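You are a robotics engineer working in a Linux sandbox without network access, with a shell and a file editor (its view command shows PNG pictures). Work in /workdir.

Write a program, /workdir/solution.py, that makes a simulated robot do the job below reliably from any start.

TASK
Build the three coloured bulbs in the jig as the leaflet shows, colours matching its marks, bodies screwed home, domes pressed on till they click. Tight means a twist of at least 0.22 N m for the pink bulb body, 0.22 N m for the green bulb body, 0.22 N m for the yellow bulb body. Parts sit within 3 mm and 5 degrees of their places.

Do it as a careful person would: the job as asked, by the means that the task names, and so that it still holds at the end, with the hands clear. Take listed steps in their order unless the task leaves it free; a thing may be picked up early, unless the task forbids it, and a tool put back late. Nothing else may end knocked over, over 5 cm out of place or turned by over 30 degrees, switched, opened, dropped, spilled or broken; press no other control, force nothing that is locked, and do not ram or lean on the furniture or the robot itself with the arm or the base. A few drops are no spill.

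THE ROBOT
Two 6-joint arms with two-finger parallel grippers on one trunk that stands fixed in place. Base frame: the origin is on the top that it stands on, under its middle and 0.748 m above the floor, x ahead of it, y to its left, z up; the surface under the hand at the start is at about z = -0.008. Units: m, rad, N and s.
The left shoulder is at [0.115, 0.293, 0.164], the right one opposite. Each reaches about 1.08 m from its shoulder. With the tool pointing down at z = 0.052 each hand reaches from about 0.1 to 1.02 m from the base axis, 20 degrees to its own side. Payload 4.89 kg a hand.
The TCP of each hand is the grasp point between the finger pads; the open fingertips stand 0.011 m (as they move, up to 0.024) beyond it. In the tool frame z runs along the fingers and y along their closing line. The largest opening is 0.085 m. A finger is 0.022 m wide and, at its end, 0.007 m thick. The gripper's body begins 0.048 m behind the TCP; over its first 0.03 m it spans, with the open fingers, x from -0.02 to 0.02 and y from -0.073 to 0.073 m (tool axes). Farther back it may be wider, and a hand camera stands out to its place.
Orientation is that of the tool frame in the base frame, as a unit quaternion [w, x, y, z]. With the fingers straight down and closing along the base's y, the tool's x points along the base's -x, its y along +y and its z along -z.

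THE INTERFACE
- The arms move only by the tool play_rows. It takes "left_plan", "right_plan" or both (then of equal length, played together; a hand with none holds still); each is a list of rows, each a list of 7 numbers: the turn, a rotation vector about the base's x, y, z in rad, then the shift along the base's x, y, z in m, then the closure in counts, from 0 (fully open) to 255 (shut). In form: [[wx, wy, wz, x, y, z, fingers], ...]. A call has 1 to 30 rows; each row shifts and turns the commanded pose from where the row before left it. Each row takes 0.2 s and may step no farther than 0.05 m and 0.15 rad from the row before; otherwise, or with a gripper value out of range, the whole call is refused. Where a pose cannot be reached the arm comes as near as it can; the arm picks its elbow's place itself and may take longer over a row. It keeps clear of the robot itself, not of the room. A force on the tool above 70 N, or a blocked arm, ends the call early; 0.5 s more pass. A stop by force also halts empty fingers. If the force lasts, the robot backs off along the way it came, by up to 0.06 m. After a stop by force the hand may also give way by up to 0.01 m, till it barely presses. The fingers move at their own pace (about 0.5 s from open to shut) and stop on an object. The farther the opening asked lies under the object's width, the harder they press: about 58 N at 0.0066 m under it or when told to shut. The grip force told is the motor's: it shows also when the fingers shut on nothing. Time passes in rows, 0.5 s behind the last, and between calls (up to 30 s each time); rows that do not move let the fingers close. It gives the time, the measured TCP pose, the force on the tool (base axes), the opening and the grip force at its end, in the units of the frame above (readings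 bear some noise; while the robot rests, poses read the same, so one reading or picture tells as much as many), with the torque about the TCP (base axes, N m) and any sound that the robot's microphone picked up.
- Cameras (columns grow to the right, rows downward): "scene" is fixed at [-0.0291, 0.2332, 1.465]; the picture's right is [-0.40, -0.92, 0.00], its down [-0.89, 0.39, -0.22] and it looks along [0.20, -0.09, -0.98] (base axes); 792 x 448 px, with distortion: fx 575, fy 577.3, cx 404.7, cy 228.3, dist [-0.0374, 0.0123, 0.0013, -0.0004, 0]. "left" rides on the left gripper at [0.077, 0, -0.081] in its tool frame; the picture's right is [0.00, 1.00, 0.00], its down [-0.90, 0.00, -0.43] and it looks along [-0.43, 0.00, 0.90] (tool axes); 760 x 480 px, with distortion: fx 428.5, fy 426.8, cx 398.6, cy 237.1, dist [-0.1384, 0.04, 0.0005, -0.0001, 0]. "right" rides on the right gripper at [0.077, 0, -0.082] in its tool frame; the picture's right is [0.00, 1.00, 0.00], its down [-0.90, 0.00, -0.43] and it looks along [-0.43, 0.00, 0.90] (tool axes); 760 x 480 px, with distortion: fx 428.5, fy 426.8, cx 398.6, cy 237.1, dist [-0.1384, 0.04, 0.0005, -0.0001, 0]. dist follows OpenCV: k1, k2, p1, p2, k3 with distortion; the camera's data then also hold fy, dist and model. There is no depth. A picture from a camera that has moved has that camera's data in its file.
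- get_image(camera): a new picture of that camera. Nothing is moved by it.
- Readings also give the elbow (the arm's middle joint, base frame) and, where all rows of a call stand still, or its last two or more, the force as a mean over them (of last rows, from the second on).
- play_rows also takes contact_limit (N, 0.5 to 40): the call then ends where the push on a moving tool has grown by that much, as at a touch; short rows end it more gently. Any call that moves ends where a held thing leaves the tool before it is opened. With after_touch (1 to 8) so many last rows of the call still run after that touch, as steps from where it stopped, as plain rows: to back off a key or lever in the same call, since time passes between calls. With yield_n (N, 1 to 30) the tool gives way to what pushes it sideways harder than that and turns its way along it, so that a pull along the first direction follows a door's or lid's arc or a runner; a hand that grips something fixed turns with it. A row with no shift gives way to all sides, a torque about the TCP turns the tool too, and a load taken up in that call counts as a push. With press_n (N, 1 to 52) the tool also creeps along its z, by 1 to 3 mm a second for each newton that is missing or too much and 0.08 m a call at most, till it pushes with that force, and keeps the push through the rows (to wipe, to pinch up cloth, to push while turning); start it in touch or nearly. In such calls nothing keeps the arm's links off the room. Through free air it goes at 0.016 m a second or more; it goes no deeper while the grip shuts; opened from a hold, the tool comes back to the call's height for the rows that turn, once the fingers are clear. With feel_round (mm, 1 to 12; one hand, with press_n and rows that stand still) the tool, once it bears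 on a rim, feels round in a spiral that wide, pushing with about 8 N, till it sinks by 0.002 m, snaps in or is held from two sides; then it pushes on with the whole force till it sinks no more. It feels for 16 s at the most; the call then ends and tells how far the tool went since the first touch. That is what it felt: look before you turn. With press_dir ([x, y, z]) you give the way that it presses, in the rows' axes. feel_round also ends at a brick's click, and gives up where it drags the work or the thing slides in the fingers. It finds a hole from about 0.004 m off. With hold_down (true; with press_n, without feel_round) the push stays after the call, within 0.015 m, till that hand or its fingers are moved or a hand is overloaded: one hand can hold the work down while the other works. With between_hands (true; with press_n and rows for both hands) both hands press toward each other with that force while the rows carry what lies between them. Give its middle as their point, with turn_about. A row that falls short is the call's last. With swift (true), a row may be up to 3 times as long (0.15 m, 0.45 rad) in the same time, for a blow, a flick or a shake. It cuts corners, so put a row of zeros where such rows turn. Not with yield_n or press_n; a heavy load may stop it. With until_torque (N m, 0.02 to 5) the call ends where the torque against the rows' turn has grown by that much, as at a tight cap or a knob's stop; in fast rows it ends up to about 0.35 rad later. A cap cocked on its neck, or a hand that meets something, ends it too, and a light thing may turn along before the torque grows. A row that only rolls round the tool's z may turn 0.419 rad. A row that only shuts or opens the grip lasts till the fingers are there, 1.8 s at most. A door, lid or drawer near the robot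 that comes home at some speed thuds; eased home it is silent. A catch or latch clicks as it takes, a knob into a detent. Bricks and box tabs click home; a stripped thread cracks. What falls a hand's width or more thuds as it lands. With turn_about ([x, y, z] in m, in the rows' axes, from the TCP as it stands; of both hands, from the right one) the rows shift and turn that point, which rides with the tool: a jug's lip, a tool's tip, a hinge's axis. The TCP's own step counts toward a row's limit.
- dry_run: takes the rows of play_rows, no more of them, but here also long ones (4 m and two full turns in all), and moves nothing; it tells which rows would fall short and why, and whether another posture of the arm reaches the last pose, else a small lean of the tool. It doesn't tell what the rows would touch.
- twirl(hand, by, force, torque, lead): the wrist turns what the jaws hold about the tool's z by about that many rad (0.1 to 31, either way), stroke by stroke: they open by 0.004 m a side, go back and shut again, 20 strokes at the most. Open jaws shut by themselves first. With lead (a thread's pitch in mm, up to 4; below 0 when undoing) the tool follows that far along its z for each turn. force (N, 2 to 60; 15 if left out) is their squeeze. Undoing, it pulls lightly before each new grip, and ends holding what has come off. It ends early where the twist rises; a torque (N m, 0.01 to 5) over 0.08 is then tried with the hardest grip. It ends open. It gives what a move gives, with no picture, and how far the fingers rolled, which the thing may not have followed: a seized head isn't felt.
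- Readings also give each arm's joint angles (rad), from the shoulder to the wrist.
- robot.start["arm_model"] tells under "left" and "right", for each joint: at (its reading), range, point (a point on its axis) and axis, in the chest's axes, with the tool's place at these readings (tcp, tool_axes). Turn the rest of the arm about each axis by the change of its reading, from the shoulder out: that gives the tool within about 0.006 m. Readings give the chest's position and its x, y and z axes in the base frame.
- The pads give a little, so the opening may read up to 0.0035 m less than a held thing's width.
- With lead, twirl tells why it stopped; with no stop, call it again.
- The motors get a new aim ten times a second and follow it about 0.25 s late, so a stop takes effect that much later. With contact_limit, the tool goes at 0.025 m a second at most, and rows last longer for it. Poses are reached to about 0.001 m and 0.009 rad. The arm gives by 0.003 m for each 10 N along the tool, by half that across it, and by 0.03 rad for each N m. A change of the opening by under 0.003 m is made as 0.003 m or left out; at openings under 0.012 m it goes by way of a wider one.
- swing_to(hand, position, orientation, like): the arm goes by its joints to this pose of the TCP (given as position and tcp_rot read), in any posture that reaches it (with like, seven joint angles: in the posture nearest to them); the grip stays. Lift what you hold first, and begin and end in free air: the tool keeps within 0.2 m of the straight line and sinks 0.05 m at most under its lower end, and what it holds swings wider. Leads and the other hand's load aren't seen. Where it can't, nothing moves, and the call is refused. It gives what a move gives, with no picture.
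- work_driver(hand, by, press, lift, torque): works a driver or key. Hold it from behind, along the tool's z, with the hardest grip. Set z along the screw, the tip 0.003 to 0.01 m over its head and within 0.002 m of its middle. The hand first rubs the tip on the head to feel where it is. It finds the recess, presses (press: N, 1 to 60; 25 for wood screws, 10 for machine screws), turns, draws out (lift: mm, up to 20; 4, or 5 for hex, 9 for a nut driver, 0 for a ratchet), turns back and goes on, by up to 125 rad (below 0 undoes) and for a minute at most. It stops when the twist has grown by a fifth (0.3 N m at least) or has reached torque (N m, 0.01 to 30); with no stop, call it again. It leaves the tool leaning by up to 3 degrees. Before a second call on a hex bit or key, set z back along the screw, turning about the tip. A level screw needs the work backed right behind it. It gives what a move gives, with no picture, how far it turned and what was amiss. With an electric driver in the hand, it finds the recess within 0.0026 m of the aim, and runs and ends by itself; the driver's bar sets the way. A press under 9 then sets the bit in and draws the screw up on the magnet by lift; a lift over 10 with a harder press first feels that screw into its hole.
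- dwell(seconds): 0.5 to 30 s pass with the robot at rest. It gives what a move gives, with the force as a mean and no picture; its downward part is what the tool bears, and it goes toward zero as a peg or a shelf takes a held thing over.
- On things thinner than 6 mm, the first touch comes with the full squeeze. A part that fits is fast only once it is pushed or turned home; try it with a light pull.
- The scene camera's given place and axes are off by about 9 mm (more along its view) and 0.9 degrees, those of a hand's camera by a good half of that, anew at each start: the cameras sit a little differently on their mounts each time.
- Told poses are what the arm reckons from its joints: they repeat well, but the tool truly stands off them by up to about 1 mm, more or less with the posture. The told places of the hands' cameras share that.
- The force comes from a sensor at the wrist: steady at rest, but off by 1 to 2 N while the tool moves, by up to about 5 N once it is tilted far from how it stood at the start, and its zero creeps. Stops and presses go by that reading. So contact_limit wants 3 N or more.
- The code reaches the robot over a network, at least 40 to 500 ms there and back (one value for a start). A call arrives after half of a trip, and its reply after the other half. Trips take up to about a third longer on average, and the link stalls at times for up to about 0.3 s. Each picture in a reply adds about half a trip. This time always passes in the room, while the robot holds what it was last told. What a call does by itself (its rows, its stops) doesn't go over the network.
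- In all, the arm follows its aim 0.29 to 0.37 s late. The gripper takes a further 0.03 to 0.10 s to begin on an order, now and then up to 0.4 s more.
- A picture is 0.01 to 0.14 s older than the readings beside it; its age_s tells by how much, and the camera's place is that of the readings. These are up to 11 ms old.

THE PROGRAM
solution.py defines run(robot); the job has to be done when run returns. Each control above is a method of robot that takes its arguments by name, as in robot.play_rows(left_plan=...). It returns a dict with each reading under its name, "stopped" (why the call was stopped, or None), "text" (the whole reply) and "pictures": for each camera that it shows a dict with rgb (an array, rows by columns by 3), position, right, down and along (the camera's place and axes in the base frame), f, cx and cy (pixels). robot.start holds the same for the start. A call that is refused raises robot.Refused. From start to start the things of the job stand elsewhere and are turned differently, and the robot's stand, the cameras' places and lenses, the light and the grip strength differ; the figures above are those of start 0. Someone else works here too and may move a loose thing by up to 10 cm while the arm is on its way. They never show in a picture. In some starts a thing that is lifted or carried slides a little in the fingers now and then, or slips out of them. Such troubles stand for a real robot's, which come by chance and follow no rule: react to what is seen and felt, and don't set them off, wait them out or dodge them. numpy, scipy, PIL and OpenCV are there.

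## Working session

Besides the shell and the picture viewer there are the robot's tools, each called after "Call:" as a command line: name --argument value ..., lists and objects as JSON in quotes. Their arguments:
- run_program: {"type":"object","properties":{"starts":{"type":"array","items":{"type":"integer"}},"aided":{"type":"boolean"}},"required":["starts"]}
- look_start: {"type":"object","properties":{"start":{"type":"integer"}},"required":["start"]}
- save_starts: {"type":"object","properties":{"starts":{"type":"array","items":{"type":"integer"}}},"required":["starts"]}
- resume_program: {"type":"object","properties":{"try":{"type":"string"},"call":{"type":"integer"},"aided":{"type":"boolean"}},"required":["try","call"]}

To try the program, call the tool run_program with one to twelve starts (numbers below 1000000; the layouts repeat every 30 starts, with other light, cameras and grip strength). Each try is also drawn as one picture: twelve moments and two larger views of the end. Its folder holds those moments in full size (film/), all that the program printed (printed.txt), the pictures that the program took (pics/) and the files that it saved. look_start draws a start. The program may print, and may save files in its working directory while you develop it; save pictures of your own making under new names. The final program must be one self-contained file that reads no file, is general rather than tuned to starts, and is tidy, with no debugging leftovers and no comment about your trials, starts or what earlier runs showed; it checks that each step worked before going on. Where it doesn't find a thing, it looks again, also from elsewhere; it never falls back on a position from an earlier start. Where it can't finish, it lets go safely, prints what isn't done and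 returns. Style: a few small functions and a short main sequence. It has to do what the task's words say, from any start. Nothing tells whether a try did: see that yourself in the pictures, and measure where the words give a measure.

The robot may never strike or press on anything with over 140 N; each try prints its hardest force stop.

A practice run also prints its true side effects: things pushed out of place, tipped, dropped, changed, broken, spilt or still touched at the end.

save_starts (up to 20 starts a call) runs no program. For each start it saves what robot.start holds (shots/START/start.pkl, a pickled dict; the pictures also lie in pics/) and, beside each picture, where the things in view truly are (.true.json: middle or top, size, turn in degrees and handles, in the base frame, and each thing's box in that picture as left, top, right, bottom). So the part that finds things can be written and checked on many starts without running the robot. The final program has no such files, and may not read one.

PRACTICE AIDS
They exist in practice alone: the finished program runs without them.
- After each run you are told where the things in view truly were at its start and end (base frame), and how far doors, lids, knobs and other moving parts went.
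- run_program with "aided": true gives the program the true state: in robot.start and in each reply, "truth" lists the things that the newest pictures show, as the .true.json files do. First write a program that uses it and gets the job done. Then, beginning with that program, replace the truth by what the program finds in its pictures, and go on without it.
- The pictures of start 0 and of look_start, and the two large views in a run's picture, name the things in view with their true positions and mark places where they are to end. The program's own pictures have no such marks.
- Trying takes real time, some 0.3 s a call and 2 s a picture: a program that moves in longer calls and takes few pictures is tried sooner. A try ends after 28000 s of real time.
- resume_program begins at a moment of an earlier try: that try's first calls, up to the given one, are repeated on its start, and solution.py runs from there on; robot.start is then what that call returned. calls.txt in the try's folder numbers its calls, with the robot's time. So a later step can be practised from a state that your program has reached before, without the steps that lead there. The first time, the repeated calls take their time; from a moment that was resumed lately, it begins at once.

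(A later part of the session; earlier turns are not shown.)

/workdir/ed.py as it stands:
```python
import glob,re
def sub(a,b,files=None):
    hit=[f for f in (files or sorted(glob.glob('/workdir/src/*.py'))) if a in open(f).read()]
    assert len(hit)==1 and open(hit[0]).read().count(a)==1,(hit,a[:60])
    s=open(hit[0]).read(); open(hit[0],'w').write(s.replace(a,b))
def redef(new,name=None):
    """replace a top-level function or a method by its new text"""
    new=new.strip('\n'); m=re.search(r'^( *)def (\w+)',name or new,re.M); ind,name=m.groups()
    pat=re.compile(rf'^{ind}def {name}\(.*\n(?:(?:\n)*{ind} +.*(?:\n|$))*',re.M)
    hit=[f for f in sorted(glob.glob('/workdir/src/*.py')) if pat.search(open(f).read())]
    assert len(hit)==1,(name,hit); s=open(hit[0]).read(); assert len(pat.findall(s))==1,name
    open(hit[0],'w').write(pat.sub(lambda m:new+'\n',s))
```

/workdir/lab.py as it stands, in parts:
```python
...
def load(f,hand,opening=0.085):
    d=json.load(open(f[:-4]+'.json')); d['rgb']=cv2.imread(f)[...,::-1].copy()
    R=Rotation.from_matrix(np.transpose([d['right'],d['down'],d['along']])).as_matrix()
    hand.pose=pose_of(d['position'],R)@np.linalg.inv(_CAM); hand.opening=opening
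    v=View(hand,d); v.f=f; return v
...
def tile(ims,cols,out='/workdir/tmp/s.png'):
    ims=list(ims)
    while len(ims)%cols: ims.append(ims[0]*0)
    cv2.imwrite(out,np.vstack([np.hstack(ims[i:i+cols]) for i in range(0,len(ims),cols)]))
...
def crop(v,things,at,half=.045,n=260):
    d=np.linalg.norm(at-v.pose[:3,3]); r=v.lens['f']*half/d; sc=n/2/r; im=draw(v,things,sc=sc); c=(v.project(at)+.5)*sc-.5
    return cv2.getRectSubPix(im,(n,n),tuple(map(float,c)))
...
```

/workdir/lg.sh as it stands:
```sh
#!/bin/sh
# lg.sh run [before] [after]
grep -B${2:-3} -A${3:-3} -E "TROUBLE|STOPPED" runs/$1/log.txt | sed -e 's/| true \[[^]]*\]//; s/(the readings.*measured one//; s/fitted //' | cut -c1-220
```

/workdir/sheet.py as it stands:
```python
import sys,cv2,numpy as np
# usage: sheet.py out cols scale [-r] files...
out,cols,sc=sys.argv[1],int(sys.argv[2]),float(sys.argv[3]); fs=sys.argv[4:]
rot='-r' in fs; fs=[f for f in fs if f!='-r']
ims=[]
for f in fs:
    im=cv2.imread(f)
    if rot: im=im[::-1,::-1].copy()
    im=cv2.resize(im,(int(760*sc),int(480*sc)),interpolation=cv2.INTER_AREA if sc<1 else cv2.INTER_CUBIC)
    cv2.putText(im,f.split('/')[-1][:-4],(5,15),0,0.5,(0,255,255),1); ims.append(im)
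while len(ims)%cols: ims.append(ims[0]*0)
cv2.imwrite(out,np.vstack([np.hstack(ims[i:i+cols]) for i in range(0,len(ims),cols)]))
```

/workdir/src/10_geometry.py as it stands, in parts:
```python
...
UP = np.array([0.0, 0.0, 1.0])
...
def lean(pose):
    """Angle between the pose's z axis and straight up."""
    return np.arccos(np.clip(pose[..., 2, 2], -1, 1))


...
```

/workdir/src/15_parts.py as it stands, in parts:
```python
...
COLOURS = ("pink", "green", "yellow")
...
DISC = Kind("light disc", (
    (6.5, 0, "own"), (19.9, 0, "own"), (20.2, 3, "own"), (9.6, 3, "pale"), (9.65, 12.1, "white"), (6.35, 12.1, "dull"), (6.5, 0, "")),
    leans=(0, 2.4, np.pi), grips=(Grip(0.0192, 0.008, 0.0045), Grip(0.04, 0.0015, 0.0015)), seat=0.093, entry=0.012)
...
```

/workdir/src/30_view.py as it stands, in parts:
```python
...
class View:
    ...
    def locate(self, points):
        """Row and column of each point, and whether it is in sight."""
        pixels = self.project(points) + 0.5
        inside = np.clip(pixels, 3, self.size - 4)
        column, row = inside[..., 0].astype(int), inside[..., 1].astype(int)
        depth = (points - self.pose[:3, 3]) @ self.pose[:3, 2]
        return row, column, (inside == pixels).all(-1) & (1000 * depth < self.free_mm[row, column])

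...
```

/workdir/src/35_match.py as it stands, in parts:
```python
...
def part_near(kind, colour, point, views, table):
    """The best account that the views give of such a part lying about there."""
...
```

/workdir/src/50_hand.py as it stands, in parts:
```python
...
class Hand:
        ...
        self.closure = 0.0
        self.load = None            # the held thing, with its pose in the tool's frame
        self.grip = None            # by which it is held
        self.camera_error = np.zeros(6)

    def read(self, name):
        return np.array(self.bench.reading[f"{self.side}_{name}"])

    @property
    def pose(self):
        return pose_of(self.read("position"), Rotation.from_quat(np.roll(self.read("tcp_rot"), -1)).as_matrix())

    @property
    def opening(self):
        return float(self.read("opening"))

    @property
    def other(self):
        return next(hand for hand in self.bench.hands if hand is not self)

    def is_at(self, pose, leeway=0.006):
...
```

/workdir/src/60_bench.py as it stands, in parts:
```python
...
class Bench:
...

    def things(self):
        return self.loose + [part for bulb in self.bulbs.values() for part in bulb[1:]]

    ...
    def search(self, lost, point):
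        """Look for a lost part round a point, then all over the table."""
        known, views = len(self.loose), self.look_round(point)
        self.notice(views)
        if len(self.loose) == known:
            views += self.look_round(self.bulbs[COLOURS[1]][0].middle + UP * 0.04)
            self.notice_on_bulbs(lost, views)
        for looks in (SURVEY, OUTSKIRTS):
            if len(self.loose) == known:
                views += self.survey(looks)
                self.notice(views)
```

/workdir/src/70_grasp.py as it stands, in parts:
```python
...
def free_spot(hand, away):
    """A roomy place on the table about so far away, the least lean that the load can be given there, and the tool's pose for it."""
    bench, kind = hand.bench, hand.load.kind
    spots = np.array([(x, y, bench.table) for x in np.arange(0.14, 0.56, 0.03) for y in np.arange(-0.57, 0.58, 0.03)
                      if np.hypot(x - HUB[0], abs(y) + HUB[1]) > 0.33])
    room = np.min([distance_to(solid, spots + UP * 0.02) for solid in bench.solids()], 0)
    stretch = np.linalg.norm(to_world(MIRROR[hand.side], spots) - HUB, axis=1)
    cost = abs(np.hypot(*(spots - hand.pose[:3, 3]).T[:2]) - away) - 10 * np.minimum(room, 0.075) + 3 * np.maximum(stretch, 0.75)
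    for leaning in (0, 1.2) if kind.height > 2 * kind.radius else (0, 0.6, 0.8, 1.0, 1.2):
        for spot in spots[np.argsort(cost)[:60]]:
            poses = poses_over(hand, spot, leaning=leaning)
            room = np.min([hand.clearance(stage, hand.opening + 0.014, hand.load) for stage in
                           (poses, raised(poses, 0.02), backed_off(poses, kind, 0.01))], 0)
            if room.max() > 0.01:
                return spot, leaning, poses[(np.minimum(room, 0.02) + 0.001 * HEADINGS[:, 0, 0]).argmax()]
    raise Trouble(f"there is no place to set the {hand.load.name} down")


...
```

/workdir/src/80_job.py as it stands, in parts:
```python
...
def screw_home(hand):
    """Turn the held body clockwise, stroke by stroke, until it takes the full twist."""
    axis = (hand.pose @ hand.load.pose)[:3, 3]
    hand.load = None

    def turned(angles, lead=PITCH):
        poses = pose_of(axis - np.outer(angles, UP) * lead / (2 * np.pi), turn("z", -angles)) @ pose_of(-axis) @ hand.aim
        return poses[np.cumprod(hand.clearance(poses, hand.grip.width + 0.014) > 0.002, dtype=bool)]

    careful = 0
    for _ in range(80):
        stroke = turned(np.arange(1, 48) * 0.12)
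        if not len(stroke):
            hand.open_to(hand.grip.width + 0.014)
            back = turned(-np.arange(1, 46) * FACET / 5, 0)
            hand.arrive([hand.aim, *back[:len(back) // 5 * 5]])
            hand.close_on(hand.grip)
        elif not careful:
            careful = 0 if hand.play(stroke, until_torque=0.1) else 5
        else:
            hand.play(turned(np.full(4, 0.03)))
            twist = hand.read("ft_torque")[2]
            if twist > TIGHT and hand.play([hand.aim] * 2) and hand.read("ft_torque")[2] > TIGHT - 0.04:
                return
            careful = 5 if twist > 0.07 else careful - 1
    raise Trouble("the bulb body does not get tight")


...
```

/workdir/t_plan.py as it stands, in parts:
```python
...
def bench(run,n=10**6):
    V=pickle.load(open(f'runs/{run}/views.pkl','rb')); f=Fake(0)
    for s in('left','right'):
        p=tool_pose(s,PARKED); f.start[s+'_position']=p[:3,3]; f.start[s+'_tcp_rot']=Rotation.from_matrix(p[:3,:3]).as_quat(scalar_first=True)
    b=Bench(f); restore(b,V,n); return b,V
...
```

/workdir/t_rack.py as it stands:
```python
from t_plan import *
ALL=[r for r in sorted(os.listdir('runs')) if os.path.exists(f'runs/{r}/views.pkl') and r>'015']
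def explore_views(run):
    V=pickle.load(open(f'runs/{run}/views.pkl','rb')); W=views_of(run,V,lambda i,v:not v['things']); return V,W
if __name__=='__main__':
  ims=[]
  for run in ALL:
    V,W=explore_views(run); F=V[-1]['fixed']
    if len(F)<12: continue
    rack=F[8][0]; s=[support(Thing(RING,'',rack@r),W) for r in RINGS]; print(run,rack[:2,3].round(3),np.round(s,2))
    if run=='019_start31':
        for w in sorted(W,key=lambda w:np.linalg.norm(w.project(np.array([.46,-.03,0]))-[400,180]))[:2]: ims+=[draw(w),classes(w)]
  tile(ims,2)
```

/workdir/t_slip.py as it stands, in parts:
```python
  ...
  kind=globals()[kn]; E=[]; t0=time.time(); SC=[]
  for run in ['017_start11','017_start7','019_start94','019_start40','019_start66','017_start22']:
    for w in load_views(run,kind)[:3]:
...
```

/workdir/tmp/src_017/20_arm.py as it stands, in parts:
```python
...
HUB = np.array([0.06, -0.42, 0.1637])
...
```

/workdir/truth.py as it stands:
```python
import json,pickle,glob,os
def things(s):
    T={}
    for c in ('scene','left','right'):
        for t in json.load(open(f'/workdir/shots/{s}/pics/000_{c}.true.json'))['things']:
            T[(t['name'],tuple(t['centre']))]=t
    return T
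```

```bash
cd /workdir && cp -r src tmp/src_021; cat > stats.py <<'E'
import re,sys,glob,collections,numpy as np
D=collections.defaultdict(list)
for f in sorted(sum([glob.glob(f'runs/{a}*/log.txt') for a in sys.argv[1:]],[])):
    L=open(f).read(); run=f.split('/')[1].split('start')[1]
    for who,name,sc in re.findall(r'fitted (confirm|seat_of|check_built) (?:pink |green |yellow )?(.*?) sc ([\d.]+)',L): D[who+' '+name].append((float(sc),run))
    for name,sc in re.findall(r'c\d+ check_load (?:pink |green |yellow )?(.*?) sc \S+ \S+ (\S+)',L): D['load '+name].append((float(sc),run))
    for name,rest in re.findall(r'find_parts \w* (.*?) (\[.*)',L): D['find '+name]+=[(float(s),run) for s in re.findall(r'sc ([\d.]+)',rest)]
    for t in re.findall(r'screw_home T \[ *\S+ +\S+ +([\d.-]+)',L): D['torque'].append((float(t),run))
    for part in L.split('====')[1:]:
        n=part.count('seat_of')
        if n>1: print(run,part[:22],n,'attempts',re.findall(r'feel True off \[.*?, .*?, (.*?)\]',part))
for k,v in sorted(D.items()): v.sort(); print(k,len(v),v[:3],v[len(v)//2][0],v[-1][0])
E
python stats.py 021; python - <<'E'
import pickle,glob,json
S={}
job=('bulb','heat sink','light disc','leaflet')
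for f in sorted(glob.glob('/workdir/runs/*/views.pkl')):
    for v in pickle.load(open(f,'rb')):
        for t in v['truth']:
            if not any(j in t['name'] for j in job): S[(int(f.split('start')[1].split('/')[0])%30,t['name'])]=(t['centre'],t['size'])
for f in glob.glob('/workdir/shots/*/pics/*.true.json'):
    for t in json.load(open(f))['things']:
        if not any(j in t['name'] for j in job): S[(int(f.split('/')[3])%30,t['name'])]=(t['centre'],t['size'])
for k in sorted(S): print(k,*S[k])
E
```

```text
46  heat sink [0.475 0.07 2 attempts ['9.5', '5.6']
check_built bulb body 24 [(0.75, '83'), (0.76, '48'), (0.8, '31')] 0.83 0.87
check_built bulb dome 48 [(0.85, '83'), (0.87, '31'), (0.87, '31')] 0.89 0.9
check_built bulb driver 24 [(0.82, '38'), (0.82, '43'), (0.82, '83')] 0.85 0.86
check_built heat sink 24 [(0.6, '44'), (0.6, '48'), (0.62, '31')] 0.66 0.76
check_built light disc 24 [(0.76, '38'), (0.77, '38'), (0.78, '44')] 0.85 0.89
confirm bulb body 50 [(0.7, '38'), (0.74, '48'), (0.76, '38')] 0.83 0.89
confirm bulb dome 56 [(0.69, '38'), (0.83, '42'), (0.85, '43')] 0.9 0.91
confirm bulb driver 48 [(0.8, '38'), (0.8, '83'), (0.82, '48')] 0.85 0.87
confirm heat sink 54 [(0.74, '83'), (0.76, '44'), (0.78, '48')] 0.84 0.89
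confirm light disc 61 [(0.42, '38'), (0.67, '83'), (0.68, '83')] 0.87 0.91
find bulb body 24 [(0.68, '83'), (0.68, '83'), (0.72, '31')] 0.8 0.88
find bulb dome 24 [(0.66, '31'), (0.69, '83'), (0.75, '48')] 0.9 0.95
find bulb driver 24 [(0.72, '42'), (0.73, '46'), (0.76, '83')] 0.84 0.91
find heat sink 24 [(0.58, '83'), (0.63, '42'), (0.64, '42')] 0.68 0.75
find light disc 25 [(0.5, '38'), (0.5, '83'), (0.66, '31')] 0.83 0.92
load bulb body 26 [(0.62, '48'), (0.64, '38'), (0.65, '44')] 0.69 0.74
load bulb dome 32 [(0.75, '44'), (0.75, '44'), (0.75, '83')] 0.82 0.88
load bulb driver 24 [(0.72, '48'), (0.73, '83'), (0.74, '46')] 0.78 0.81
load heat sink 31 [(0.7, '42'), (0.7, '83'), (0.73, '42')] 0.79 0.82
load light disc 36 [(0.58, '83'), (0.59, '38'), (0.6, '48')] 0.66 0.84
seat_of bulb body 97 [(0.73, '46'), (0.75, '83'), (0.76, '46')] 0.84 0.88
seat_of socket 24 [(0.69, '44'), (0.7, '38'), (0.71, '31')] 0.75 0.87
torque 24 [(0.36, '43'), (0.36, '43'), (0.36, '44')] 0.87 1.46
(0, 'flex spool') [0.595, -0.6, 0.022] [0.11, 0.11, 0.06]
(1, 'flex spool') [0.731, -0.58, 0.027] [0.11, 0.11, 0.06]
(2, 'flex spool') [0.709, -0.385, 0.026] [0.11, 0.11, 0.06]
(4, 'flex spool') [0.574, -0.589, 0.021] [0.11, 0.11, 0.06]
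(6, 'flex spool') [0.67, -0.462, 0.024] [0.11, 0.11, 0.06]
(7, 'flex spool') [0.707, -0.479, 0.022] [0.11, 0.11, 0.06]
(8, 'flex spool') [0.73, -0.711, 0.024] [0.11, 0.11, 0.06]
(9, 'flex spool') [0.847, -0.563, 0.022] [0.11, 0.11, 0.06]
(10, 'flex spool') [0.594, -0.528, 0.03] [0.11, 0.11, 0.06]
(11, 'flex spool') [0.593, -0.542, 0.029] [0.11, 0.11, 0.06]
(12, 'flex spool') [0.593, -0.588, 0.024] [0.11, 0.11, 0.06]
(13, 'flex spool') [0.794, -0.443, 0.024] [0.11, 0.11, 0.06]
(14, 'flex spool') [0.738, -0.608, 0.029] [0.11, 0.11, 0.06]
(15, 'flex spool') [0.726, -0.643, 0.022] [0.11, 0.11, 0.06]
(16, 'flex spool') [0.668, -0.687, 0.024] [0.11, 0.11, 0.06]
(17, 'flex spool') [0.665, -0.616, 0.024] [0.11, 0.11, 0.06]
(18, 'flex spool') [0.655, -0.546, 0.026] [0.11, 0.11, 0.06]
(20, 'flex spool') [0.572, -0.723, 0.023] [0.11, 0.11, 0.06]
(22, 'flex spool') [0.818, -0.681, 0.028] [0.11, 0.11, 0.06]
(23, 'flex spool') [0.635, -0.638, 0.022] [0.11, 0.11, 0.06]
(28, 'flex spool') [0.832, -0.636, 0.024] [0.11, 0.11, 0.06]
```

```bash
cd /workdir && for s in 31 38 42 43 44 46 48 83; do grep -B1 "screw_home T" runs/021_start$s/log.txt | grep -v -E "screw_home|^--" | sed -E 's/^ *[0-9.]+ c[0-9]+ //; s/\[[^]]*\] \[[^]]*\]//; s/ 0\./ ./g; s/stopped in row//' | head -2; done; python sheet.py tmp/s.png 2 0.9 shots/2/pics/000_scene.png shots/10/pics/000_scene.png shots/6/pics/000_scene.png shots/4/pics/000_scene.png
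```

```text
turn 30  6 (  .13 .15 .18 .19 .21 .22 .25 .25 .26 .26 .25 .69 .87
turn 30  4 (  .11 .14 .15 .16 .19 .21 .23 .25 .26 .29 .28 .28 .28 .85 .93
turn 30  4 (  .1 .11 .13 .15 .16 .18 .2 .2 .23 .24 .23 .22 .68 .69
turn 30  8 (  .12 .15 .17 .19 .2 .22 .22 .24 .22 .25 .25 1.04 1.02
turn 30  6 (  .13 .14 .16 .18 .2 .23 .21 .25 .28 .29 .28 .3 .3 1.15 1.09
turn 30  7 (  .13 .14 .14 .16 .17 .19 .2 .21 .24 .21 .23 .48 .41
turn 30  4 (  .14 .15 .17 .19 .21 .25 .25 .26 .26 .27 .29 .26 .36 .4
turn 30  7 (  .19 .21 .22 .23 .26 .27 .32 .32 .35 .36
turn 30  7 (  .14 .13 .15 .14 .15 .18 .17 .17 .42 .36
turn 30  6 (  .1 .13 .12 .15 .16 .17 .16 .15 .15 .85 .88
turn 30  6 (  .13 .14 .16 .19 .19 .21 .21 .25 .26 .25 .26 .27 1.03 1.01
turn 30  6 (  .13 .13 .16 .17 .19 .2 .2 .23 .25 .27 .22 .27 .29 1.47 1.46
turn 30  6 (  .14 .15 .17 .18 .17 .22 .21 .23 .24 .27 .25 .57 .51
turn 30  6 (  .12 .14 .18 .17 .2 .23 .22 .23 .26 .25 .36 .38
turn 30  6 (  .14 .16 .17 .19 .19 .21 .21 .21 .19 .21 1.21 1.18
turn 30  7 (  .16 .15 .14 .17 .2 .23 .26 .24 .27 .24 1.14 1.11
```

View /workdir/tmp/s.png

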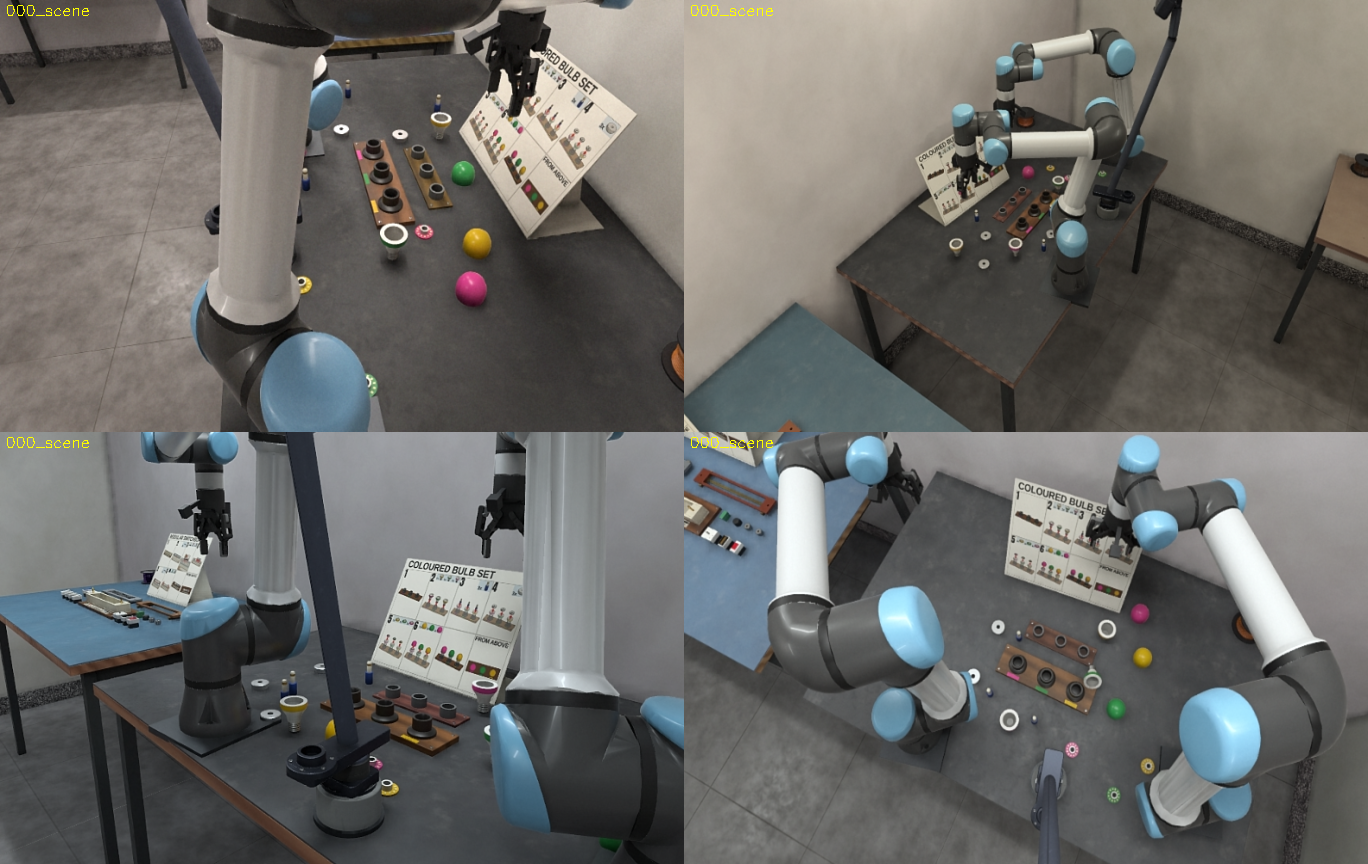

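```bash
cd /workdir && cat > tmp/b.py <<'E'
from t_rack import *
ims=[]
for run in ['019_start94','019_start40','017_start11','021_start42','019_start66','021_start48']:
    V,W=explore_views(run); sp=[t for v in V for t in v['truth'] if 'spool' in t['name']][0]; c=np.array(sp['centre'])
    P=np.array([t['centre'] for v in V for t in v['truth'] if 'bulb' in t['name'] or 'disc' in t['name']])
    seen=[w for w in W if w.locate(c)[2]]; print(run,len(seen),np.linalg.norm((P-c)[:,:2],axis=1).min().round(2))
    ims+=[crop(w,[],c,.08,220) for w in sorted(seen,key=lambda w:np.linalg.norm(w.pose[:3,3]-c))[:2]]
tile(ims,6)
from truth import things
for s in range(30):
    T=things(s); sp=[k[1] for k in T if 'spool' in k[0]]
    if sp: print(s,min(np.linalg.norm(np.subtract(k[1],sp[0])[:2]) for k in T if 'bulb' in k[0] or 'disc' in k[0]).round(2),end=' | ')
E
python - < tmp/b.py
```

```text
019_start94 2 0.37
019_start40 3 0.36
017_start11 1 0.3
021_start42 2 0.44
019_start66 3 0.45
021_start48 1 0.33
16 0.39 | 28 0.43 | 
```

```bash
cd /workdir && cat > tmp/e.py <<'E'
from ed import *
sub('''                      if np.hypot(x - HUB[0], abs(y) + HUB[1]) > 0.33])
''','''                      if np.hypot(x - HUB[0], abs(y) + HUB[1]) > 0.33 and np.linalg.norm(bench.middle[:2] - [x, y]) < 0.48])
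''')
sub('''    def things(self):''','''    @property
    def middle(self):
        return np.mean([bulb[0].middle for bulb in self.bulbs.values()], 0)

    def things(self):''')
sub('''self.bulbs[COLOURS[1]][0].middle + UP''','''self.middle + UP''')
sub('''turned(np.full(4, 0.03))''','''turned(np.full(3, 0.012))''')
sub('''    for _ in range(80):
        stroke''','''    for _ in range(150):
        stroke''')
E
python - < tmp/e.py; grep -E "find_parts.*disc" runs/021_start38/log.txt runs/021_start83/log.txt; ./lg.sh 021_start38 2 6; cat > tmp/b.py <<'E'
from t_rack import *
ims=[]
for run,c,ns in [('021_start38',[.14,-.558,0],1),('021_start83',[.196,-.441,-.002],0)]:
    V,W=explore_views(run); c=np.array(c); seen=[w for w in W if w.locate(c)[2]]; print(len(W),len(seen))
    t=part_near(DISC,'pink' if ns else 'green',c,W,V[-1]['table']); print(t.middle,t.score,lean(t.pose))
    ims+=[crop(w,[t],c,.05,250) for w in seen[:3]]
tile(ims,6)
E
python - < tmp/b.py
```

```text
runs/021_start38/log.txt:  172.5 c68 find_parts pink light disc [ 0.144 -0.558  0.007] 0 sc 0.50
runs/021_start38/log.txt:  172.5 c68 find_parts green light disc [ 0.197 -0.343 -0.   ] 0 sc 0.86
runs/021_start38/log.txt:  172.5 c68 find_parts yellow light disc [ 0.406 -0.546 -0.   ] 0 sc 0.81
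runs/021_start38/log.txt:  800.1 c333 find_parts pink light disc [ 0.14  -0.558 -0.   ] 0 sc 0.86
runs/021_start83/log.txt:  182.2 c66 find_parts pink light disc 
runs/021_start83/log.txt:  182.2 c66 find_parts green light disc [ 0.195 -0.441 -0.003] 0 sc 0.78
runs/021_start83/log.txt:  182.2 c66 find_parts yellow light disc [ 0.271 -0.382 -0.003] 0 sc 0.80
runs/021_start83/log.txt:  268.4 c89 find_parts pink light disc 
runs/021_start83/log.txt: 1043.5 c407 find_parts pink light disc [ 0.155 -0.362 -0.003] 0 sc 0.50
  772.7 c320 plan_grasp ==== pink light disc [ 0.144 -0.558  0.007] right tilt 27 open 0.041
  782.5 c324 confirm pink light disc sc 0.42 d [2.5, -3.7, -0.0] lean 0.0  tilt 0 err [6.0, -3.7, 6.7]
  782.5 c324 TROUBLE in take_hold : the pink light disc is not where it was [] [([0.156, -0.565, 0.061], 0.0416, 0.0)]
  800.1 c333 find_parts pink light disc [ 0.14  -0.558 -0.   ] 0 sc 0.86
  800.1 c333 plan_grasp ==== pink light disc [ 0.14  -0.558 -0.001] right tilt 27 open 0.041
  810.2 c337 confirm pink light disc sc 0.87 d [-0.3, 0.2, 0.0] lean 0.0  tilt 0 err [-0.5, -0.3, -0.5]
  814.2 c339 feel False off [-0.4, -0.2, -0.1] F [ 0.2  0.3 -0.1]
  814.2 c340 confirm pink light disc sc 0.89 d [-0.1, -0.0, 0.0] lean 0.0  tilt 0 err [-0.5, -0.3, -0.5]
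  816.9 c342 close_on 0.0189 44.9
29 3
[ 0.1409 -0.5583  0.0012] 0.5112705506380187 0.0
28 4
[ 0.1949 -0.441  -0.0028] 0.7760209273687032 0.0
```

```bash
cd /workdir && ls && wc -l src/*.py && cat build.sh
```

```text
base0.py
build.sh
cal0.py
cover.py
dev.py
drop.py
drytest.py
ed.py
fake.py
jig0.py
lab.py
lg.sh
pics
runs
sheet.py
shots
solution.py
src
start0
state.py
stats.py
t_ba.py
t_find.py
t_leaf.py
t_leaf2.py
t_load.py
t_plan.py
t_prof.py
t_rack.py
t_route.py
t_sim.py
t_slip.py
t_zero.py
tmp
truth.py
vis0.py
    9 src/00_head.py
   58 src/10_geometry.py
  151 src/15_parts.py
   73 src/20_arm.py
  108 src/30_view.py
  162 src/35_match.py
   75 src/40_fixtures.py
  233 src/50_hand.py
  149 src/60_bench.py
  232 src/70_grasp.py
  198 src/80_job.py
 1448 total
#!/bin/sh
cd /workdir; if [ "$1" = final ]; then cat src/*.py > solution.py; else cat src/*.py dev.py $1 > solution.py; fi; python -c "import ast;ast.parse(open('solution.py').read())" && wc -l solution.py
```

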